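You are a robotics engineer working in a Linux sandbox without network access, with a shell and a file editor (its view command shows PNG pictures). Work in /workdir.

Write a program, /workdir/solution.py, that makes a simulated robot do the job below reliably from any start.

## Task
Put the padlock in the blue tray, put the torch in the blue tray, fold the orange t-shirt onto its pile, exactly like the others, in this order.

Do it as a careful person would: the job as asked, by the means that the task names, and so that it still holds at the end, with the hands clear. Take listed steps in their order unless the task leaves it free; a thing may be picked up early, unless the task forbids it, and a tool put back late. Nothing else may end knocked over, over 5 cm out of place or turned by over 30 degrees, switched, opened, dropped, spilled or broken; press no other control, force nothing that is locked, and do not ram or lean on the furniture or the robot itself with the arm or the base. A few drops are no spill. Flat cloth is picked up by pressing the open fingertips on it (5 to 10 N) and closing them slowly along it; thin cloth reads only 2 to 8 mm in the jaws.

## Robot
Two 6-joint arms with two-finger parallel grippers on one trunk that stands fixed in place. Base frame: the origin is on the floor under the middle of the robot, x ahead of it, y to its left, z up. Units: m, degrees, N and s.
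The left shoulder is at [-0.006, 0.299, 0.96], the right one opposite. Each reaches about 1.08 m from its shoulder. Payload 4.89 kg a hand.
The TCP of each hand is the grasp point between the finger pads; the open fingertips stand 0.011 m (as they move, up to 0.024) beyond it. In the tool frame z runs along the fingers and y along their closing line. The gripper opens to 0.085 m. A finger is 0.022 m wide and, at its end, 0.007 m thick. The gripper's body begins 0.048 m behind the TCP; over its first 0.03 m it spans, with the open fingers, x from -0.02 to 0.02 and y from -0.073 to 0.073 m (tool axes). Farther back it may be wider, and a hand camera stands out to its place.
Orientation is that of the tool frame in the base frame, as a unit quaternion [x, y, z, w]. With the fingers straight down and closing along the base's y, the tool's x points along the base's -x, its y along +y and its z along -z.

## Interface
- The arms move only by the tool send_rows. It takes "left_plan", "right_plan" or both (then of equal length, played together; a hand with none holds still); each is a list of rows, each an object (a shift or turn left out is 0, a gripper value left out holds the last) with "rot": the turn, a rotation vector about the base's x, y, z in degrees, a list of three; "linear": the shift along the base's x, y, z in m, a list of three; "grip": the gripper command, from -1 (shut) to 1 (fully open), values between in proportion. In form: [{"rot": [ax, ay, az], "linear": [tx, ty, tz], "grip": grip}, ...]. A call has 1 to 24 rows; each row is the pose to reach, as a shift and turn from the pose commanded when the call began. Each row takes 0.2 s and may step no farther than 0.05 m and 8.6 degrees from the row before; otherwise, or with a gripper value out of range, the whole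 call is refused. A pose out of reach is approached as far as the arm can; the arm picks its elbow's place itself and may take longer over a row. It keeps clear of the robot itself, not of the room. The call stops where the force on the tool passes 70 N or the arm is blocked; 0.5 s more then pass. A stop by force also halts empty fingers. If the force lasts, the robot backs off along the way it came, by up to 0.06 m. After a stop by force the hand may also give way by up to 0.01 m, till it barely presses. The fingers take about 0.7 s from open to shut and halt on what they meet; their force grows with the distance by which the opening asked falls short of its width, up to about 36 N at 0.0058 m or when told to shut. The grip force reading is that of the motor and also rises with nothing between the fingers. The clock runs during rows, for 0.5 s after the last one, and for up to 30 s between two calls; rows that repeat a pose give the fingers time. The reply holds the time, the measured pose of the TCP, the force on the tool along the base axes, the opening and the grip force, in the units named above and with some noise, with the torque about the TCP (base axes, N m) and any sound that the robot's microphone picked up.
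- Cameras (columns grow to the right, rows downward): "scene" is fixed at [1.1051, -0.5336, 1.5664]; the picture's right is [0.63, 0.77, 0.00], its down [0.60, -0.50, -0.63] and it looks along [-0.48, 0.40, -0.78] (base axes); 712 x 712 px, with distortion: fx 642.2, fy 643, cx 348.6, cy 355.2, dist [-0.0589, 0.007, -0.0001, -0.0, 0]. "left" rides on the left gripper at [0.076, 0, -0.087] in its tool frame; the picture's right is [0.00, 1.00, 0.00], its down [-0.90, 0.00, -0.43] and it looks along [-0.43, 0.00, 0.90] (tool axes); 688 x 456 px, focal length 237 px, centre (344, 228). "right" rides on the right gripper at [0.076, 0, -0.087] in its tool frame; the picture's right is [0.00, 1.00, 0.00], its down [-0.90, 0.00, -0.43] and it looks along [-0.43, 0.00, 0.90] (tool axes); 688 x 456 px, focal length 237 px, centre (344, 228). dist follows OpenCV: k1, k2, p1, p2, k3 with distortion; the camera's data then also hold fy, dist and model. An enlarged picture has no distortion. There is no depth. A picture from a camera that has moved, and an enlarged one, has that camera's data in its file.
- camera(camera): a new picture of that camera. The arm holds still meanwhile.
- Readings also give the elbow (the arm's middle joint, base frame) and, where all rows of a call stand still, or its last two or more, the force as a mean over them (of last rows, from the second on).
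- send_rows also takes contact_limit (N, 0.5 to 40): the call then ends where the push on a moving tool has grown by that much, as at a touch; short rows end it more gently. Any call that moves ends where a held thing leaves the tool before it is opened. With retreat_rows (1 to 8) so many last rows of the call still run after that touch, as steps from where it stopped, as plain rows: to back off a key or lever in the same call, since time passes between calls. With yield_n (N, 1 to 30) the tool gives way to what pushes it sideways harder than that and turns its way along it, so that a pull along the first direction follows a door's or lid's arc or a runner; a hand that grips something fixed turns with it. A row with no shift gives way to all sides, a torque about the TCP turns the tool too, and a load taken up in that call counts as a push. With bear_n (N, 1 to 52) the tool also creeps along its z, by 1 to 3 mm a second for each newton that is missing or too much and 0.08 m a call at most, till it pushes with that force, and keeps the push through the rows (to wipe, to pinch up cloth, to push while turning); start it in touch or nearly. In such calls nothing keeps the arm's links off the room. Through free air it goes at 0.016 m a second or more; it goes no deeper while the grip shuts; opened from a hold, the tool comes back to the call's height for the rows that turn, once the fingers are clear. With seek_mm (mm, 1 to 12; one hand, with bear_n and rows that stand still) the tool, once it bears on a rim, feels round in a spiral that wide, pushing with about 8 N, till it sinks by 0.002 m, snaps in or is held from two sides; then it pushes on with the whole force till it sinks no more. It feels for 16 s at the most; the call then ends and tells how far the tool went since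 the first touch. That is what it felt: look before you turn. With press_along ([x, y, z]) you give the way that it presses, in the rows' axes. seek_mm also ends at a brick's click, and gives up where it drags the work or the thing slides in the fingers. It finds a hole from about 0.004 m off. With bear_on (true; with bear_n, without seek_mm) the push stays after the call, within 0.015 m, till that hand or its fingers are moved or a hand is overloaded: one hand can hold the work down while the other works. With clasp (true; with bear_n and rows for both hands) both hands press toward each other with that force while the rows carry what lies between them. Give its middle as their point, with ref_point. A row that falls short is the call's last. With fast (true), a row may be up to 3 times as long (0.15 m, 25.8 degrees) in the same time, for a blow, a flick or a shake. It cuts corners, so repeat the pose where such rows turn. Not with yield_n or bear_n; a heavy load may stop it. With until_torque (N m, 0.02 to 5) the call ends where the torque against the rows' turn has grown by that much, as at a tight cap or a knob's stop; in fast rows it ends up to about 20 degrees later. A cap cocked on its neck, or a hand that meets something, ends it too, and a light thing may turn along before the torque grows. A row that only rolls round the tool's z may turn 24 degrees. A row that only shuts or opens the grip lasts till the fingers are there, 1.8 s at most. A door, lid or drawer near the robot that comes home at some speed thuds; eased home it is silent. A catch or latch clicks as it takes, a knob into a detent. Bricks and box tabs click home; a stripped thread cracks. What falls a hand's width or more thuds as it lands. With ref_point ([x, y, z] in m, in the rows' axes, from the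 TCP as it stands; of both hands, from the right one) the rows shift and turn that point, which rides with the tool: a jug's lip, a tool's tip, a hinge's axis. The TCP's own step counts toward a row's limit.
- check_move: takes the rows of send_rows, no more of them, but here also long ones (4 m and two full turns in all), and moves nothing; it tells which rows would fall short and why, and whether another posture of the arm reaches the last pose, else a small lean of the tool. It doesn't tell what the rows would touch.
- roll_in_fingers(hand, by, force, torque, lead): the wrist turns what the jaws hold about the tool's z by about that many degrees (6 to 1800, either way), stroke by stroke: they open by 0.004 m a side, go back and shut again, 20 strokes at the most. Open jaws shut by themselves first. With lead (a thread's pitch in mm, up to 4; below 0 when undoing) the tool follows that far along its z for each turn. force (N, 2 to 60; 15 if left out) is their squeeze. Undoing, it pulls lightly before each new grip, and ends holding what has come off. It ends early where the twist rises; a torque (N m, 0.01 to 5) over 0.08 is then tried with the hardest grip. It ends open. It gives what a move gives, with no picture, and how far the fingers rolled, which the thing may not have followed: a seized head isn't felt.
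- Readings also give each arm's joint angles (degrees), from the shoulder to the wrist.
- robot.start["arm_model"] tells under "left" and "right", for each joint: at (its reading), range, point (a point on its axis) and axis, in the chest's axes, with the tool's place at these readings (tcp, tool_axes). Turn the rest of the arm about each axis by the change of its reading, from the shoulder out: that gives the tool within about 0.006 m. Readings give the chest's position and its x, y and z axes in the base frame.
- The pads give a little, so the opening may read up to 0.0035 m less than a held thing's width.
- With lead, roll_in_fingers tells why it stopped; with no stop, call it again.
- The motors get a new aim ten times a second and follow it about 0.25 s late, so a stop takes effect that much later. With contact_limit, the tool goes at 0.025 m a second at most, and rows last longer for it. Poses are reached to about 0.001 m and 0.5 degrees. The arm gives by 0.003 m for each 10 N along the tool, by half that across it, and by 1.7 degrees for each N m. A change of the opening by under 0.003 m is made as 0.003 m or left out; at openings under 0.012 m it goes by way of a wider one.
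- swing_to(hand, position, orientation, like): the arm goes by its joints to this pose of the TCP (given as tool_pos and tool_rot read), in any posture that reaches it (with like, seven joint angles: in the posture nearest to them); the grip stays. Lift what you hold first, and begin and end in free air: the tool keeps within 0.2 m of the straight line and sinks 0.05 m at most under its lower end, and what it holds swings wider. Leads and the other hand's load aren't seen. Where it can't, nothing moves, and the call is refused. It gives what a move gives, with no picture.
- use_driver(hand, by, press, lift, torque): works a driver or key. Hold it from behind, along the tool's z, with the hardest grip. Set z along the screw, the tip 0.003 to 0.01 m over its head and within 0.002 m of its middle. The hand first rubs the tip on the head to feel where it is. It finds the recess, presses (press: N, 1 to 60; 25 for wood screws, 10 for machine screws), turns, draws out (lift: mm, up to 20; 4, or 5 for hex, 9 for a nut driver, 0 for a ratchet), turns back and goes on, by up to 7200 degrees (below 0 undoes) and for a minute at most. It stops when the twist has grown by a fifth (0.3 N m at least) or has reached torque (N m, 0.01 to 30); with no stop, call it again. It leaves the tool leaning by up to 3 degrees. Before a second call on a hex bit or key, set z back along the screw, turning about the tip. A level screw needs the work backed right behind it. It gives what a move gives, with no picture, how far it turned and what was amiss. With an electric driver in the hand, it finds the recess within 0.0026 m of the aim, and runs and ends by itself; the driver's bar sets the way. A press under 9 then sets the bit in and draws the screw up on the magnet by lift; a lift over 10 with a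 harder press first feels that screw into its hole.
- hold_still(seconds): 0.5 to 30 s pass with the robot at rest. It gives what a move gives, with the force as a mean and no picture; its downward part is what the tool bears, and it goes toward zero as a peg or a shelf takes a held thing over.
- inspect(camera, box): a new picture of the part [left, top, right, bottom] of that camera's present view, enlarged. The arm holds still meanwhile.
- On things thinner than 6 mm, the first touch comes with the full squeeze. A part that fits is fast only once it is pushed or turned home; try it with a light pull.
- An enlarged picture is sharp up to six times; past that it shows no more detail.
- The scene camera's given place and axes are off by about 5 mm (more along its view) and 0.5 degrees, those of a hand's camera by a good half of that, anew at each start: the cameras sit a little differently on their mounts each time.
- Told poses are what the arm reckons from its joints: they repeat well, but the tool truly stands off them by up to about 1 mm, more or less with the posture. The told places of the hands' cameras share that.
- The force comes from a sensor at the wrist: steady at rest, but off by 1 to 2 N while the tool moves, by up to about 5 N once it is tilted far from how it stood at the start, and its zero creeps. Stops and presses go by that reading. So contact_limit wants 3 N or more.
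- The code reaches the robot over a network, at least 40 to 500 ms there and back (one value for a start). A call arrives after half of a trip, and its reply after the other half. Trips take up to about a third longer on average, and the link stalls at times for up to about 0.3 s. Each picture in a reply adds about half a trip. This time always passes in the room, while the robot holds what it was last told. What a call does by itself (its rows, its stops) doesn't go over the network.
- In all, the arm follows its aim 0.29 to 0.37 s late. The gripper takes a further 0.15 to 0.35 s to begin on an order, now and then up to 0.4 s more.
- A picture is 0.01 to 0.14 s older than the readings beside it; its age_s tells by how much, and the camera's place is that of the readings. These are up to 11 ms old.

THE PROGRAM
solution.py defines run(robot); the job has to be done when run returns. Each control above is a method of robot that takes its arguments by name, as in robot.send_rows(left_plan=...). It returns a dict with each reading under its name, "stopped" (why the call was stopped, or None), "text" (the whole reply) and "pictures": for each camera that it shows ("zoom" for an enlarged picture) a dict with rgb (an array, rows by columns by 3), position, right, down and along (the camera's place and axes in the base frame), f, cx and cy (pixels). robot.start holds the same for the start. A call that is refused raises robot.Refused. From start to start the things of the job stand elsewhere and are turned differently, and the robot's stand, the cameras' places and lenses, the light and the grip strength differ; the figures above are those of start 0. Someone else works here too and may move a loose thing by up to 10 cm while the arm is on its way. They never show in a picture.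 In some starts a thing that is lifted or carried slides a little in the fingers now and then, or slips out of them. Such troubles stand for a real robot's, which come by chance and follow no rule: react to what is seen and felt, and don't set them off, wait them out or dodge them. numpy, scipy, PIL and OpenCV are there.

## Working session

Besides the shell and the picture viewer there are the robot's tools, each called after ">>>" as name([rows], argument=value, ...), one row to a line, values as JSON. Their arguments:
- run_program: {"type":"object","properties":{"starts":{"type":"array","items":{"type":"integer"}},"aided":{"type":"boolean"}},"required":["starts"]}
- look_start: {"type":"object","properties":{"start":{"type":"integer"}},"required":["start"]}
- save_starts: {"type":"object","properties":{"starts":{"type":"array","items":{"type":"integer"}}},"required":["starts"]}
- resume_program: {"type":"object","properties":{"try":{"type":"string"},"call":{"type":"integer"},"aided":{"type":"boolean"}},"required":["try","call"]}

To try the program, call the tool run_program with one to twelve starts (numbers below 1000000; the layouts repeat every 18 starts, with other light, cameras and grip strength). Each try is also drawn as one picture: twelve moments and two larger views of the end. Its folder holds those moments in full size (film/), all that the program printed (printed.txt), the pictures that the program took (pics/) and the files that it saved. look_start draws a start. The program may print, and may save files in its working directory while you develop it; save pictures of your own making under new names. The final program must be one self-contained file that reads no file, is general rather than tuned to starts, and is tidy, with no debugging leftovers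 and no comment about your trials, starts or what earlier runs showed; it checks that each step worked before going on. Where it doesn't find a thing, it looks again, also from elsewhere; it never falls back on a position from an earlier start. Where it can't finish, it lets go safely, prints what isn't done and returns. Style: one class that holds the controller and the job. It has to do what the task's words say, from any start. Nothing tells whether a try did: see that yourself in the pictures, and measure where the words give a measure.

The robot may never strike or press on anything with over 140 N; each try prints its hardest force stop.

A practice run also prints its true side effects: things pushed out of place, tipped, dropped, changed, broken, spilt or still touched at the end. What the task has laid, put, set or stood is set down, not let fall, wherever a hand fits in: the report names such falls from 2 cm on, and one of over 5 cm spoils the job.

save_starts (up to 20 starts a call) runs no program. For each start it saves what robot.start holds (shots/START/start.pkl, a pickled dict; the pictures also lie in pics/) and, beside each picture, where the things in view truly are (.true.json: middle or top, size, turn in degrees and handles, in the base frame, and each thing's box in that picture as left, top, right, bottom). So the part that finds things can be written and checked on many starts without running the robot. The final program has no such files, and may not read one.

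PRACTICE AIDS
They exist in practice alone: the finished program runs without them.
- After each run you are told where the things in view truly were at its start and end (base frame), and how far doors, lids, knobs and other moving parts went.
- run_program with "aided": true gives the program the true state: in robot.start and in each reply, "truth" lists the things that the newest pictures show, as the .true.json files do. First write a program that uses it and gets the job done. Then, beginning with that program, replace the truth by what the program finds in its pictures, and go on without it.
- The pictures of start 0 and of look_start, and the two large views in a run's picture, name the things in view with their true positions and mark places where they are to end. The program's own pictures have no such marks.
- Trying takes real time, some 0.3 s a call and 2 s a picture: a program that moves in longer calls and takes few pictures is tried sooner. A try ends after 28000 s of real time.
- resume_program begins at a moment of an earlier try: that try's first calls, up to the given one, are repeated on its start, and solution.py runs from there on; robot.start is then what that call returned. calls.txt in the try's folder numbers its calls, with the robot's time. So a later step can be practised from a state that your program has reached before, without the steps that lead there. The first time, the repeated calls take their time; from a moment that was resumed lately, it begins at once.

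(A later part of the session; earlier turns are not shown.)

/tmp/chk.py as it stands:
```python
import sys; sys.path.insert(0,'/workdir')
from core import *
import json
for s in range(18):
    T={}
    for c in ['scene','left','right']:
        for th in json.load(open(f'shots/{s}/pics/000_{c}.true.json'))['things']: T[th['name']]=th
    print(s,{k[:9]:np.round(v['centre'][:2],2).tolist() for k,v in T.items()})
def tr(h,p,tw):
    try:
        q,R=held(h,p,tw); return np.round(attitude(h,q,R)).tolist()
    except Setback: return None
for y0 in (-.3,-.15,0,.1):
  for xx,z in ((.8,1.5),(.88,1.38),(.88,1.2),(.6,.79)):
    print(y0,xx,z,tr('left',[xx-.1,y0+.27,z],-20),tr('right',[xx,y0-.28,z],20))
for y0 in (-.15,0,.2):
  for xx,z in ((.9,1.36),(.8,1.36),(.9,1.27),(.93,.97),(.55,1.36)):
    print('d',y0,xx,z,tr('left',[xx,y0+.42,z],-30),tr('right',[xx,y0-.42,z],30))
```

```bash
cd /workdir && sed -i "s/v\['centre'\]\[:2\]/(v.get('centre') or v.get('top') or [0,0])[:2]/" /tmp/chk.py && python3 /tmp/chk.py; cat shots/2/pics/000_right.true.json | head -c 3000
```

```text
0 {'padlock': [0.72, -0.04], 'blue tray': [0.87, 0.0], 'torch': [0.84, -0.18], 'orange t-': [0.9, -0.42]}
1 {'padlock': [0.57, 0.15], 'blue tray': [0.77, 0.3], 'torch': [0.61, 0.28], 'orange t-': [0.8, -0.11]}
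2 {'padlock': [0.6, 0.28], 'blue tray': [0.77, 0.2], 'torch': [0.71, 0.03], 'orange t-': [0.81, -0.18]}
3 {'padlock': [0.62, 0.1], 'blue tray': [0.72, 0.25], 'torch': [0.6, 0.36], 'orange t-': [0.68, -0.18]}
4 {'padlock': [0.69, 0.22], 'blue tray': [0.82, 0.15], 'torch': [0.62, 0.13], 'orange t-': [0.86, -0.34]}
5 {'padlock': [0.57, 0.22], 'blue tray': [0.72, 0.25], 'torch': [0.55, 0.06], 'orange t-': [0.77, -0.25]}
6 {'padlock': [0.64, -0.08], 'blue tray': [0.82, 0.15], 'torch': [0.67, 0.26], 'orange t-': [0.82, -0.35]}
7 {'padlock': [0.6, 0.16], 'blue tray': [0.77, 0.2], 'torch': [0.58, 0.28], 'orange t-': [0.81, -0.3]}
8 {'padlock': [0.56, 0.26], 'blue tray': [0.72, 0.15], 'torch': [0.5, 0.07], 'orange t-': [0.69, -0.25]}
9 {'padlock': [0.6, 0.44], 'blue tray': [0.82, 0.4], 'torch': [0.61, 0.32], 'orange t-': [0.88, -0.07]}
10 {'padlock': [0.6, 0.54], 'blue tray': [0.65, 0.29], 'torch': [0.51, 0.3], 'orange t-': [0.77, -0.1]}
11 {'padlock': [0.65, 0.43], 'blue tray': [0.82, 0.35], 'torch': [0.68, 0.24], 'orange t-': [0.88, -0.11]}
12 {'padlock': [0.52, 0.48], 'blue tray': [0.72, 0.45], 'torch': [0.56, 0.31], 'orange t-': [0.7, 0.04]}
13 {'padlock': [0.59, 0.3], 'blue tray': [0.72, 0.15], 'torch': [0.52, 0.03], 'orange t-': [0.79, -0.34]}
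14 {'padlock': [0.7, 0.56], 'blue tray': [0.87, 0.4], 'torch': [0.72, 0.46], 'orange t-': [0.92, -0.11]}
15 {'padlock': [0.67, 0.5], 'blue tray': [0.87, 0.4], 'torch': [0.7, 0.34], 'orange t-': [0.92, -0.11]}
16 {'padlock': [0.78, 0.66], 'blue tray': [0.87, 0.5], 'torch': [0.68, 0.6], 'orange t-': [0.88, 0.08]}
17 {'padlock': [0.66, 0.47], 'blue tray': [0.82, 0.5], 'torch': [0.63, 0.27], 'orange t-': [0.9, 0.07]}
-0.3 0.8 1.5 [46.0, -32.0, -20.0] [51.0, -11.0, 20.0]
-0.3 0.88 1.38 [41.0, -25.0, -20.0] [43.0, -8.0, 20.0]
-0.3 0.88 1.2 [20.0, -13.0, -20.0] [20.0, -4.0, 20.0]
-0.3 0.6 0.79 [0.0, -0.0, -20.0] [0.0, 0.0, 20.0]
-0.15 0.8 1.5 [43.0, -20.0, -20.0] [52.0, -1.0, 20.0]
-0.15 0.88 1.38 [33.0, -14.0, -20.0] [44.0, -1.0, 20.0]
-0.15 0.88 1.2 [11.0, -5.0, -20.0] [16.0, -0.0, 20.0]
-0.15 0.6 0.79 [0.0, -0.0, -20.0] [0.0, 0.0, 20.0]
0 0.8 1.5 [39.0, -9.0, -20.0] [51.0, 10.0, 20.0]
0 0.88 1.38 [27.0, -6.0, -20.0] [43.0, 7.0, 20.0]
0 0.88 1.2 [4.0, -1.0, -20.0] [20.0, 3.0, 20.0]
0 0.6 0.79 [0.0, -0.0, -20.0] [0.0, 0.0, 20.0]
0.1 0.8 1.5 [40.0, -3.0, -20.0] [53.0, 17.0, 20.0]
0.1 0.88 1.38 [28.0, -2.0, -20.0] [46.0, 13.0, 20.0]
0.1 0.88 1.2 [0.0, -0.0, -20.0] [23.0, 7.0, 20.0]
0.1 0.6 0.79 [0.0, -0.0, -20.0] [0.0, 0.0, 20.0]
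d -0.15 0.9 1.36 [43.0, -8.0, -30.0] [43.0, -8.0, 30.0]
d -0.15 0.8 1.36 [27.0, -6.0, -30.0] [27.0, -6.0, 30.0]
d -0.15 0.9 1.27 [32.0, -6.0, -30.0] [32.0, -6.0, 30.0]
d -0.15 0.93 0.97 [8.0, -1.0, -30.0] [8.0, -1.0, 30.0]
d -0.15 0.55 1.36 [0.0, -0.0, -30.0] [0.0, 0.0, 30.0]
d 0 0.9 1.36 [44.0, -0.0, -30.0] [44.0, 0.0, 30.0]
d 0 0.8 1.36 [28.0, -0.0, -30.0] [28.0, 0.0, 30.0]
d 0 0.9 1.27 [32.0, -0.0, -30.0] [32.0, 0.0, 30.0]
d 0 0.93 0.97 [4.0, -0.0, -30.0] [4.0, 0.0, 30.0]
d 0 0.55 1.36 [0.0, -0.0, -30.0] [0.0, 0.0, 30.0]
d 0.2 0.9 1.36 [47.0, 11.0, -30.0] [47.0, 11.0, 30.0]
d 0.2 0.8 1.36 [31.0, 8.0, -30.0] [31.0, 8.0, 30.0]
d 0.2 0.9 1.27 [35.0, 8.0, -30.0] [35.0, 8.0, 30.0]
d 0.2 0.93 0.97 [12.0, 3.0, -30.0] [12.0, 3.0, 30.0]
d 0.2 0.55 1.36 [0.0, -0.0, -30.0] [0.0, 0.0, 30.0]
{"time_s": 0.0, "things": [{"name": "padlock", "centre": [0.595, 0.281, 0.749], "size": [0.042, 0.069, 0.019], "yaw": -47.0, "tilt": 0, "foot_top_z": [0.74, 0.759], "box": [599, 141, 642, 182]}, {"name": "blue tray inside", "top": [0.77, 0.2, 0.744], "size": [0.16, 0.12], "yaw": -90.0}, {"name": "torch", "centre": [0.712, 0.032, 0.754], "size": [0.042, 0.062, 0.028], "yaw": -24.0, "tilt": 0, "foot_top_z": [0.74, 0.768], "box": [442, 212, 484, 245]}, {"name": "orange t-shirt", "centre": [0.809, -0.181, 0.781], "corners": [[0.945, -0.217, 0.742], [0.843, -0.066, 0.747], [0.683, -0.106, 0.752], [0.768, -0.287, 0.769]], "top_z": 0.881, "own_corners": [[0.687, -0.105, 0.742], [0.813, -0.163, 0.741], [0.706, -0.234, 0.743], [0.761, -0.087, 0.741]], "lies_open": 0.13, "neck": [0.942, -0.224, 0.749], "box": [291, 212, 414, 329]}, {"name": "blue tray", "centre": [0.77, 0.2, 0.757], "size": [0.17, 0.13, 0.035], "yaw": -90.0, "tilt": 0, "foot_top_z": [0.74, 0.775], "box": [488, 223, 606, 287]}]}
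```

>>> run_program(starts=[2,6,7,33,21,26,52,53,48,61,56,102], aided=true)

```text
start 2: the program crashed; ended at 86 s after 47 calls; force stops 0; side effects: crew tee is still touched; picture: runs/006_start2/film.png
truly, at the start (base frame, m): padlock middle [0.595, 0.281, 0.749], turned -47.0 degrees; blue tray inside top [0.77, 0.2, 0.744], turned -90.0 degrees; torch middle [0.712, 0.032, 0.754], turned -24.0 degrees; orange t-shirt middle [0.809, -0.181, 0.781], its own corners (two of the hem, then the upper outer ends) [[0.687, -0.105, 0.742], [0.813, -0.163, 0.741], [0.706, -0.234, 0.743], [0.761, -0.087, 0.741]], the middle of its top edge [0.942, -0.224, 0.749], 13% lying open; blue tray middle [0.77, 0.2, 0.757], turned -90.0 degrees
truly, at the end (base frame, m): padlock middle [0.772, 0.231, 0.753], turned -90.0 degrees; blue tray inside top [0.77, 0.2, 0.744], turned -90.0 degrees; torch middle [0.773, 0.165, 0.758], turned -90.0 degrees; orange t-shirt middle [0.609, -0.071, 1.361], its own corners (two of the hem, then the upper outer ends) [[0.597, -0.091, 1.125], [0.548, -0.087, 0.973], [0.678, -0.053, 1.189], [0.608, -0.031, 1.595]], the middle of its top edge [0.69, -0.062, 1.562], 9% lying open; folded orange t-shirt middle [0.761, -0.732, 0.769], turned -76.0 degrees
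Traceback (most recent call last):
  File "solution.py", line 46, in run
    L=x.hang('left',1.72,step); x.tail('left',L,step)
                                ~~~~~~^^^^^^^^^^^^^^^
  File "solution.py", line 22, in tail
    x.move(step,**{h:[held(h,a,heading(a-shoulder(h))),held(h,(a+b)/2,heading((a+b)/2-shoulder(h))),held(h,b,heading(b-shoulder(h)))],
                      ~~~~^^^^^^^^^^^^^^^^^^^^^^^^^^^^
  File "/workdir/core.py", line 117, in held
    raise Setback("a place is out of reach")
core.Setback: a place is out of reach

start 6: the program crashed; ended at 76 s after 45 calls; force stops 0; side effects: crew tee is still touched; picture: runs/006_start6/film.png
truly, at the start (base frame, m): padlock middle [0.636, -0.077, 0.749], turned 71.0 degrees; blue tray inside top [0.82, 0.15, 0.744], turned -90.0 degrees; torch middle [0.674, 0.257, 0.754], turned -180.0 degrees; orange t-shirt middle [0.823, -0.354, 0.781], its own corners (two of the hem, then the upper outer ends) [[0.698, -0.285, 0.742], [0.827, -0.336, 0.741], [0.723, -0.413, 0.743], [0.77, -0.263, 0.741]], the middle of its top edge [0.959, -0.39, 0.749], 13% lying open; blue tray middle [0.82, 0.15, 0.757], turned -90.0 degrees
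truly, at the end (base frame, m): padlock middle [0.818, 0.18, 0.753], turned 90.0 degrees; blue tray inside top [0.82, 0.15, 0.744], turned -90.0 degrees; torch middle [0.814, 0.114, 0.758], turned -90.0 degrees; orange t-shirt middle [0.618, -0.083, 1.391], its own corners (two of the hem, then the upper outer ends) [[0.637, -0.054, 1.171], [0.62, -0.145, 1.024], [0.637, -0.019, 1.183], [0.548, -0.073, 1.628]], the middle of its top edge [0.546, -0.051, 1.533], 9% lying open; folded orange t-shirt middle [0.846, -0.784, 0.769], turned -96.0 degrees; folded orange t-shirt middle [0.85, -0.797, 0.749], turned -99.0 degrees
Traceback (most recent call last):
  File "solution.py", line 46, in run
    L=x.hang('left',1.72,step); x.tail('left',L,step)
                                ~~~~~~^^^^^^^^^^^^^^^
  File "solution.py", line 22, in tail
    x.move(step,**{h:[held(h,a,heading(a-shoulder(h))),held(h,(a+b)/2,heading((a+b)/2-shoulder(h))),held(h,b,heading(b-shoulder(h)))],
                      ~~~~^^^^^^^^^^^^^^^^^^^^^^^^^^^^
  File "/workdir/core.py", line 117, in held
    raise Setback("a place is out of reach")
core.Setback: a place is out of reach

start 7: the program crashed; ended at 93 s after 47 calls; force stops 0; side effects: crew tee is still touched; picture: runs/006_start7/film.png
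truly, at the start (base frame, m): padlock middle [0.6, 0.162, 0.749], turned 60.0 degrees; blue tray inside top [0.77, 0.2, 0.744], turned -90.0 degrees; torch middle [0.583, 0.282, 0.754], turned -26.0 degrees; orange t-shirt middle [0.807, -0.305, 0.781], its own corners (two of the hem, then the upper outer ends) [[0.682, -0.235, 0.742], [0.811, -0.287, 0.741], [0.707, -0.363, 0.743], [0.754, -0.214, 0.741]], the middle of its top edge [0.942, -0.341, 0.749], 13% lying open; blue tray middle [0.77, 0.2, 0.757], turned -90.0 degrees
truly, at the end (base frame, m): padlock middle [0.77, 0.233, 0.753], turned 90.0 degrees; blue tray inside top [0.77, 0.2, 0.744], turned -90.0 degrees; torch middle [0.772, 0.168, 0.758], turned -90.0 degrees; orange t-shirt middle [0.611, -0.077, 1.356], its own corners (two of the hem, then the upper outer ends) [[0.695, -0.095, 1.138], [0.527, -0.06, 0.976], [0.609, -0.162, 1.159], [0.622, -0.034, 1.619]], the middle of its top edge [0.547, -0.109, 1.526], 9% lying open; folded orange t-shirt middle [0.801, -0.729, 0.769], turned -73.0 degrees
Traceback (most recent call last):
  File "solution.py", line 46, in run
    L=x.hang('left',1.72,step); x.tail('left',L,step)
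                                ~~~~~~^^^^^^^^^^^^^^^
  File "solution.py", line 22, in tail
    x.move(step,**{h:[held(h,a,heading(a-shoulder(h))),held(h,(a+b)/2,heading((a+b)/2-shoulder(h))),held(h,b,heading(b-shoulder(h)))],
                      ~~~~^^^^^^^^^^^^^^^^^^^^^^^^^^^^
  File "/workdir/core.py", line 117, in held
    raise Setback("a place is out of reach")
core.Setback: a place is out of reach

start 33: the program ran to its end; ended at 138 s after 88 calls; force stops 0; side effects: none; picture: runs/006_start33/film.png
truly, at the start (base frame, m): padlock middle [0.667, 0.497, 0.749], turned 3.0 degrees; blue tray inside top [0.87, 0.4, 0.744], turned -90.0 degrees; torch middle [0.698, 0.339, 0.754], turned 149.0 degrees; orange t-shirt middle [0.923, -0.108, 0.781], its own corners (two of the hem, then the upper outer ends) [[0.791, -0.054, 0.742], [0.925, -0.09, 0.741], [0.832, -0.178, 0.743], [0.86, -0.024, 0.741]], the middle of its top edge [1.062, -0.128, 0.749], 13% lying open; blue tray middle [0.87, 0.4, 0.757], turned -90.0 degrees
truly, at the end (base frame, m): padlock middle [0.685, 0.17, 0.753], turned 174.0 degrees; blue tray inside top [0.65, 0.146, 0.744], turned 174.0 degrees; torch middle [0.623, 0.177, 0.758], turned -8.0 degrees; orange t-shirt middle [0.745, 0.239, 0.773], its own corners (two of the hem, then the upper outer ends) [[0.814, 0.212, 0.745], [0.609, 0.319, 0.742], [0.71, 0.208, 0.741], [0.552, 0.257, 0.701]], the middle of its top edge [0.84, 0.292, 0.799], 17% lying open
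padlock the padlock slipped out of the jaws

start 21: the program ran to its end; ended at 136 s after 73 calls; force stops 0; side effects: crew tray tipped; picture: runs/006_start21/film.png
truly, at the start (base frame, m): padlock middle [0.617, 0.096, 0.749], turned 162.0 degrees; blue tray inside top [0.72, 0.25, 0.744], turned -90.0 degrees; torch middle [0.599, 0.362, 0.754], turned 121.0 degrees; orange t-shirt middle [0.678, -0.18, 0.781], its own corners (two of the hem, then the upper outer ends) [[0.542, -0.137, 0.742], [0.678, -0.162, 0.741], [0.592, -0.257, 0.743], [0.608, -0.102, 0.741]], the middle of its top edge [0.818, -0.188, 0.749], 13% lying open; blue tray middle [0.72, 0.25, 0.757], turned -90.0 degrees
truly, at the end (base frame, m): padlock middle [0.687, 0.052, 0.764], turned 2.0 degrees; blue tray inside top [0.702, 0.037, 0.825], turned -106.0 degrees; torch middle [0.739, 0.092, 0.754], turned -102.0 degrees; orange t-shirt middle [0.631, 0.172, 0.746], its own corners (two of the hem, then the upper outer ends) [[0.834, 0.223, 0.763], [0.754, 0.168, 0.741], [0.745, 0.247, 0.741], [0.44, 0.2, 0.603]], the middle of its top edge [0.472, 0.175, 0.741], 23% lying open

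start 26: the program ran to its end; ended at 156 s after 112 calls; force stops 0; side effects: none; picture: runs/006_start26/film.png
truly, at the start (base frame, m): padlock middle [0.558, 0.255, 0.749], turned 131.0 degrees; blue tray inside top [0.72, 0.15, 0.744], turned -90.0 degrees; torch middle [0.503, 0.069, 0.754], turned 50.0 degrees; orange t-shirt middle [0.686, -0.25, 0.781], its own corners (two of the hem, then the upper outer ends) [[0.546, -0.223, 0.742], [0.684, -0.232, 0.741], [0.61, -0.337, 0.743], [0.607, -0.18, 0.741]], the middle of its top edge [0.826, -0.242, 0.749], 13% lying open; blue tray middle [0.72, 0.15, 0.757], turned -90.0 degrees
truly, at the end (base frame, m): padlock middle [0.722, 0.182, 0.753], turned -90.0 degrees; blue tray inside top [0.72, 0.15, 0.744], turned -90.0 degrees; torch middle [0.72, 0.115, 0.758], turned 90.0 degrees; orange t-shirt middle [0.629, -0.17, 0.737], its own corners (two of the hem, then the upper outer ends) [[0.866, -0.455, 0.742], [0.471, -0.492, 0.753], [0.426, 0.035, 0.593], [0.735, -0.162, 0.741]], the middle of its top edge [0.667, 0.063, 0.742], 67% lying open
padlock the padlock slipped out of the jaws
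padlock the padlock slipped out of the jaws
torch the torch slipped out of the jaws

start 52: the program ran to its end; ended at 143 s after 88 calls; force stops 0; side effects: crew tee on the floor; picture: runs/006_start52/film.png
truly, at the start (base frame, m): padlock middle [0.776, 0.66, 0.749], turned -14.0 degrees; blue tray inside top [0.87, 0.5, 0.744], turned -90.0 degrees; torch middle [0.676, 0.597, 0.754], turned 118.0 degrees; orange t-shirt middle [0.881, 0.082, 0.781], its own corners (two of the hem, then the upper outer ends) [[0.738, 0.086, 0.742], [0.876, 0.1, 0.741], [0.82, -0.016, 0.743], [0.792, 0.138, 0.741]], the middle of its top edge [1.018, 0.113, 0.749], 13% lying open
truly, at the end (base frame, m): padlock middle [0.833, 0.572, 0.777], turned 45.0 degrees; blue tray inside top [0.871, 0.501, 0.744], turned -90.0 degrees; torch middle [0.871, 0.467, 0.758], turned 90.0 degrees; orange t-shirt middle [0.547, 0.434, 0.026], its own corners (two of the hem, then the upper outer ends) [[0.485, 0.366, 0.037], [0.402, 0.339, 0.002], [0.458, 0.492, 0.01], [0.566, 0.587, 0.001]], the middle of its top edge [0.638, 0.534, 0.042], 18% lying open
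padlock the padlock slipped out of the jaws
padlock the padlock slipped out of the jaws

start 53: the program ran to its end; ended at 153 s after 89 calls; force stops 1, the hardest at 70 N; side effects: none; picture: runs/006_start53/film.png
truly, at the start (base frame, m): padlock middle [0.66, 0.472, 0.749], turned 133.0 degrees; blue tray inside top [0.82, 0.5, 0.744], turned -90.0 degrees; torch middle [0.627, 0.266, 0.754], turned 61.0 degrees; orange t-shirt middle [0.901, 0.072, 0.781], its own corners (two of the hem, then the upper outer ends) [[0.781, 0.15, 0.742], [0.906, 0.09, 0.741], [0.798, 0.021, 0.743], [0.854, 0.167, 0.741]], the middle of its top edge [1.034, 0.027, 0.749], 13% lying open; blue tray middle [0.82, 0.5, 0.757], turned -90.0 degrees
truly, at the end (base frame, m): padlock middle [0.796, 0.566, 0.753], turned 107.0 degrees; blue tray inside top [0.802, 0.535, 0.744], turned -73.0 degrees; torch middle [0.812, 0.501, 0.758], turned 107.0 degrees; orange t-shirt middle [0.684, 0.446, 0.762], its own corners (two of the hem, then the upper outer ends) [[0.697, 0.403, 0.741], [0.818, 0.523, 0.775], [0.497, 0.438, 0.583], [0.785, 0.402, 0.741]], the middle of its top edge [0.704, 0.444, 0.829], 17% lying open
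padlock the padlock slipped out of the jaws

start 48: the program ran to its end; ended at 134 s after 66 calls; force stops 0; side effects: none; picture: runs/006_start48/film.png
truly, at the start (base frame, m): padlock middle [0.52, 0.48, 0.749], turned -51.0 degrees; blue tray inside top [0.72, 0.45, 0.744], turned -90.0 degrees; torch middle [0.558, 0.31, 0.754], turned -110.0 degrees; orange t-shirt middle [0.695, 0.035, 0.781], its own corners (two of the hem, then the upper outer ends) [[0.58, 0.119, 0.742], [0.701, 0.053, 0.741], [0.59, -0.011, 0.743], [0.654, 0.132, 0.741]], the middle of its top edge [0.826, -0.017, 0.749], 13% lying open; blue tray middle [0.72, 0.45, 0.757], turned -90.0 degrees
truly, at the end (base frame, m): padlock middle [0.721, 0.484, 0.753], turned -90.0 degrees; blue tray inside top [0.72, 0.45, 0.744], turned -90.0 degrees; torch middle [0.72, 0.417, 0.758], turned -90.0 degrees; orange t-shirt middle [0.627, 0.009, 0.757], its own corners (two of the hem, then the upper outer ends) [[0.583, -0.102, 0.744], [0.528, -0.327, 0.756], [0.809, 0.02, 0.747], [0.631, 0.144, 0.741]], the middle of its top edge [0.787, 0.139, 0.751], 37% lying open

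start 61: the program crashed; ended at 72 s after 45 calls; force stops 0; side effects: crew tee is still touched; picture: runs/006_start61/film.png
truly, at the start (base frame, m): padlock middle [0.6, 0.162, 0.749], turned 60.0 degrees; blue tray inside top [0.77, 0.2, 0.744], turned -90.0 degrees; torch middle [0.583, 0.282, 0.754], turned -26.0 degrees; orange t-shirt middle [0.807, -0.305, 0.781], its own corners (two of the hem, then the upper outer ends) [[0.682, -0.235, 0.742], [0.811, -0.287, 0.741], [0.707, -0.363, 0.743], [0.754, -0.214, 0.741]], the middle of its top edge [0.942, -0.341, 0.749], 13% lying open; blue tray middle [0.77, 0.2, 0.757], turned -90.0 degrees
truly, at the end (base frame, m): padlock middle [0.769, 0.232, 0.753], turned 90.0 degrees; blue tray inside top [0.77, 0.2, 0.744], turned -90.0 degrees; torch middle [0.771, 0.166, 0.758], turned -90.0 degrees; orange t-shirt middle [0.603, -0.07, 1.362], its own corners (two of the hem, then the upper outer ends) [[0.599, -0.102, 1.11], [0.539, -0.102, 0.982], [0.679, -0.016, 1.212], [0.614, -0.002, 1.564]], the middle of its top edge [0.679, -0.047, 1.589], 9% lying open; folded orange t-shirt middle [0.801, -0.729, 0.769], turned -73.0 degrees
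Traceback (most recent call last):
  File "solution.py", line 46, in run
    L=x.hang('left',1.72,step); x.tail('left',L,step)
                                ~~~~~~^^^^^^^^^^^^^^^
  File "solution.py", line 22, in tail
    x.move(step,**{h:[held(h,a,heading(a-shoulder(h))),held(h,(a+b)/2,heading((a+b)/2-shoulder(h))),held(h,b,heading(b-shoulder(h)))],
                      ~~~~^^^^^^^^^^^^^^^^^^^^^^^^^^^^
  File "/workdir/core.py", line 117, in held
    raise Setback("a place is out of reach")
core.Setback: a place is out of reach

start 56: the program crashed; ended at 67 s after 45 calls; force stops 0; side effects: crew tee is still touched; picture: runs/006_start56/film.png
truly, at the start (base frame, m): padlock middle [0.595, 0.281, 0.749], turned -47.0 degrees; blue tray inside top [0.77, 0.2, 0.744], turned -90.0 degrees; torch middle [0.712, 0.032, 0.754], turned -24.0 degrees; orange t-shirt middle [0.809, -0.181, 0.781], its own corners (two of the hem, then the upper outer ends) [[0.687, -0.105, 0.742], [0.813, -0.163, 0.741], [0.706, -0.234, 0.743], [0.761, -0.087, 0.741]], the middle of its top edge [0.942, -0.224, 0.749], 13% lying open; blue tray middle [0.77, 0.2, 0.757], turned -90.0 degrees
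truly, at the end (base frame, m): padlock middle [0.772, 0.229, 0.753], turned -90.0 degrees; blue tray inside top [0.77, 0.2, 0.744], turned -90.0 degrees; torch middle [0.774, 0.164, 0.758], turned -90.0 degrees; orange t-shirt middle [0.621, -0.062, 1.393], its own corners (two of the hem, then the upper outer ends) [[0.619, -0.021, 1.186], [0.614, -0.081, 1.021], [0.624, 0.005, 1.182], [0.559, -0.054, 1.646]], the middle of its top edge [0.546, -0.046, 1.524], 8% lying open; folded orange t-shirt middle [0.761, -0.732, 0.769], turned -76.0 degrees
Traceback (most recent call last):
  File "solution.py", line 46, in run
    L=x.hang('left',1.72,step); x.tail('left',L,step)
                                ~~~~~~^^^^^^^^^^^^^^^
  File "solution.py", line 22, in tail
    x.move(step,**{h:[held(h,a,heading(a-shoulder(h))),held(h,(a+b)/2,heading((a+b)/2-shoulder(h))),held(h,b,heading(b-shoulder(h)))],
                      ~~~~^^^^^^^^^^^^^^^^^^^^^^^^^^^^
  File "/workdir/core.py", line 117, in held
    raise Setback("a place is out of reach")
core.Setback: a place is out of reach

start 102: the program ran to its end; ended at 64 s after 44 calls; force stops 0; side effects: none; picture: runs/006_start102/film.png
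truly, at the start (base frame, m): padlock middle [0.52, 0.48, 0.749], turned -51.0 degrees; blue tray inside top [0.72, 0.45, 0.744], turned -90.0 degrees; torch middle [0.558, 0.31, 0.754], turned -110.0 degrees; orange t-shirt middle [0.695, 0.036, 0.781], its own corners (two of the hem, then the upper outer ends) [[0.58, 0.119, 0.742], [0.701, 0.053, 0.741], [0.59, -0.011, 0.743], [0.654, 0.132, 0.741]], the middle of its top edge [0.826, -0.017, 0.749], 13% lying open; blue tray middle [0.72, 0.45, 0.757], turned -90.0 degrees
truly, at the end (base frame, m): padlock middle [0.722, 0.481, 0.753], turned -90.0 degrees; blue tray inside top [0.72, 0.45, 0.744], turned -90.0 degrees; torch middle [0.72, 0.415, 0.758], turned -90.0 degrees; orange t-shirt middle [0.695, 0.036, 0.781], its own corners (two of the hem, then the upper outer ends) [[0.58, 0.119, 0.742], [0.701, 0.053, 0.741], [0.59, -0.011, 0.743], [0.654, 0.132, 0.741]], the middle of its top edge [0.826, -0.017, 0.749], 13% lying open; folded orange t-shirt middle [0.742, -0.513, 0.769], turned -70.0 degrees; folded orange t-shirt middle [0.745, -0.523, 0.749], turned -72.0 degrees
```

```bash
cd /workdir; ls runs/006_start26 runs/006_start26/pics | head -80; grep -n -A100 "^yc" runs/006_start26/log.txt | cut -c1-260
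```

```text
runs/006_start26:
calls.txt
film
film.png
log.txt
pics
printed.txt
solution.py

runs/006_start26/pics:
000_left.json
000_left.png
000_right.json
000_right.png
000_scene.json
000_scene.png
002_left.json
002_left.png
003_right.json
003_right.png
005_left.json
005_left.png
007_left.json
007_left.png
010_left.json
010_left.png
018_left.json
018_left.png
021_left.json
021_left.png
023_left.json
023_left.png
025_left.json
025_left.png
027_left.json
027_left.png
036_left.json
036_left.png
038_left.json
038_left.png
041_left.json
041_left.png
043_left.json
043_left.png
045_left.json
045_left.png
053_left.json
053_left.png
058_left.json
058_left.png
060_left.json
060_left.png
062_left.json
062_left.png
064_left.json
064_left.png
074_left.json
074_left.png
077_left.json
077_left.png
079_left.json
079_left.png
081_left.json
081_left.png
084_left.json
084_left.png
091_left.json
091_left.png
096_left.json
096_left.png
099_right.json
099_right.png
103_left.json
103_left.png
106_left.json
106_left.png
110_right.json
110_right.png
112_right.json
112_right.png
90:yc -0.22664024364315769 edge 0.45250000000000007
91-[  161] t=92.8  n=6 | l [0.5, 0.55, 1.2] F[-0.5, -0.6, 0.3] w84.8 | r [0.766, -0.225, 1.142] F[-0.4, -0.1, -1.1] w85.2
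92-   pic 099_right.png  [[0.546, -0.223, 0.742], [0.684, -0.232, 0.741], [0.61, -0.337, 0.743], [0.607, -0.18, 0.741]] [0.826, -0.242, 0.749] 0.13
93-heap [ 0.68726048 -0.24550761]
94-[  257] t=99.9  n=7 | r [0.687, -0.248, 0.835] F[-0.7, -0.3, 0.9] w6.8
95-[  314] t=103.3 hang n=14 | l [0.74, 0.273, 1.1] F[-0.2, -0.3, -0.4] w84.8 | r [0.58, -0.226, 1.55] F[-0.2, -0.1, -0.0] w6.4
96-   pic 103_left.png hanging_length<hang [[0.553, -0.302, 1.196], [0.637, -0.239, 1.339], [0.636, -0.27, 1.168], [0.493, -0.184, 1.013]] [0.665, -0.109, 1.097] 0.1
97-L 0.5358
98-[  374] t=107.7 tail n=16 | l [0.631, -0.107, 1.003] F[0.3, -0.5, 1.0] w84.8 | r [0.583, -0.427, 1.006] F[-0.7, 0.5, -1.1] w6.4
99-   pic 106_left.png tail [[0.541, -0.374, 0.743], [0.608, -0.42, 0.774], [0.624, -0.272, 0.741], [0.482, -0.128, 0.741]] [0.547, -0.076, 0.747] 0.25
100-tip [ 0.5165 -0.043 ] [ 0.09442557 -0.99553192]
101-[  427] t=111.7 pinch<tail n=13 | l [0.52, -0.069, 0.768] F[-0.2, -0.6, 6.8] w3.6
102-[  487] t=115.5 hang n=17 | l [0.579, -0.049, 1.716] F[-0.6, -0.1, 0.2] w3.2 | r [0.738, -0.55, 1.101] F[3.1, -0.8, -3.0] w85.2
103-     !! ['right hand out of reach, approached as far as the arm can: row 15 (row 15: joint 3 at its end (1 is at the shoulder); short by 0.004 m and 1.0 degrees)']
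104-   pic 110_right.png hanging_length<hang [[0.612, -0.005, 1.177], [0.622, -0.174, 1.023], [0.61, 0.044, 1.19], [0.554, -0.09, 1.618]] [0.549, -0.074, 1.53] 0.11
105-L 0.7024999999999999
106-[  543] t=120.2 tail n=18 | l [0.583, -0.027, 1.173] F[0.2, -0.3, -0.6] w3.2 | r [0.63, -0.346, 1.004] F[-0.6, -0.3, -0.1] w85.2
107-   pic 112_right.png tail [[0.645, -0.147, 0.742], [0.617, -0.459, 0.742], [0.613, -0.089, 0.741], [0.529, -0.024, 1.035]] [0.533, -0.021, 0.936] 0.27
108-tip [ 0.6125 -0.469 ] [-0.00856097  0.99996335]
109-[  604] t=125.4 pinch<tail n=19 | r [0.614, -0.445, 0.768] F[0.5, 0.7, 8.4] w2.0
110-[  640] t=128.7  n=13 | l [0.754, 0.313, 1.36] F[-0.7, -4.3, 0.5] w3.2 | r [0.75, -0.464, 1.356] F[-0.8, 4.7, 0.6] w2.0
111-[  650] t=129.9  n=3 | l [0.752, 0.324, 1.36] F[-0.7, -7.0, -0.0] w3.2 | r [0.753, -0.478, 1.36] F[-0.5, 7.0, -0.0] w2.0
112-diag 0.804
113-   pic 117_right.png  [[0.742, -0.172, 1.039], [0.78, -0.468, 1.324], [0.786, -0.133, 1.001], [0.731, 0.293, 1.219]] [0.778, 0.205, 1.15] 0.13
114-   pic 118_left.png  [[0.745, -0.172, 1.039], [0.78, -0.468, 1.324], [0.788, -0.132, 1.001], [0.731, 0.293, 1.219]] [0.778, 0.205, 1.149] 0.13
115-[  686] t=133.4  n=13 | l [0.424, 0.316, 0.971] F[0.2, -4.6, 0.4] w3.2 | r [0.423, -0.471, 0.97] F[0.4, 4.9, -0.6] w2.0
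116-   pic 121_scene.png  [[0.519, -0.185, 0.742], [0.447, -0.461, 0.929], [0.596, -0.133, 0.741], [0.384, 0.295, 0.829]] [0.455, 0.208, 0.758] 0.27
117-[  725] t=137.1  n=10 | l [0.665, -0.114, 1.16] F[0.3, -0.3, 0.0] w85.2
118-   pic 123_left.png  [[0.527, -0.241, 0.742], [0.448, -0.469, 0.93], [0.581, -0.168, 0.741], [0.505, 0.113, 0.772]] [0.442, 0.097, 0.721] 0.28
119-S2 [ 0.581 -0.168  0.741]
120-[  778] t=140.9 pinch n=15 | l [0.558, -0.164, 0.768] F[-0.4, -1.8, 7.9] w4.0
121-[  827] t=144.6  n=15 | l [0.619, 0.111, 1.596] F[-1.1, -2.1, 1.3] w4.0 | r [0.62, -0.41, 1.599] F[-0.7, 1.6, 2.1] w2.0
122-[  838] t=145.8  n=3 | l [0.62, 0.121, 1.6] F[-0.6, -3.8, 0.4] w4.0 | r [0.62, -0.422, 1.6] F[-0.8, 3.1, 1.2] w2.0
123-[  858] t=147.7  n=3 | l [0.621, 0.133, 1.6] F[-0.8, -7.2, 0.7] w3.6 | r [0.619, -0.433, 1.601] F[-0.8, 6.5, 1.2] w2.0
124-side 0.5680000000000001
125-   pic 129_right.png  [[0.67, -0.417, 1.146], [0.66, -0.432, 1.582], [0.648, 0.121, 1.606], [0.554, -0.047, 0.966]] [0.657, 0.124, 1.238] 0.12
126-   pic 130_scene.png  [[0.67, -0.417, 1.146], [0.66, -0.432, 1.582], [0.648, 0.121, 1.606], [0.553, -0.045, 0.966]] [0.654, 0.124, 1.238] 0.11
127-[  917] t=152.0  n=17 | l [0.383, 0.04, 0.791] F[1.7, -6.4, 0.7] w3.2 | r [0.483, -0.502, 0.79] F[-0.6, 6.5, -0.4] w2.0
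128-[  955] t=156.1  n=9 | l [0.599, 0.024, 1.329] F[0.0, 0.0, 0.7] w84.8 | r [0.6, -0.478, 1.33] F[-0.6, 0.7, -0.1] w85.2
129-   pic 134_left.png  [[0.866, -0.455, 0.742], [0.471, -0.492, 0.753], [0.426, 0.035, 0.593], [0.735, -0.162, 0.741]] [0.667, 0.063, 0.742] 0.67
130-   pic 135_right.png  [[0.866, -0.455, 0.742], [0.471, -0.492, 0.753], [0.426, 0.035, 0.593], [0.735, -0.162, 0.741]] [0.667, 0.063, 0.742] 0.67
```

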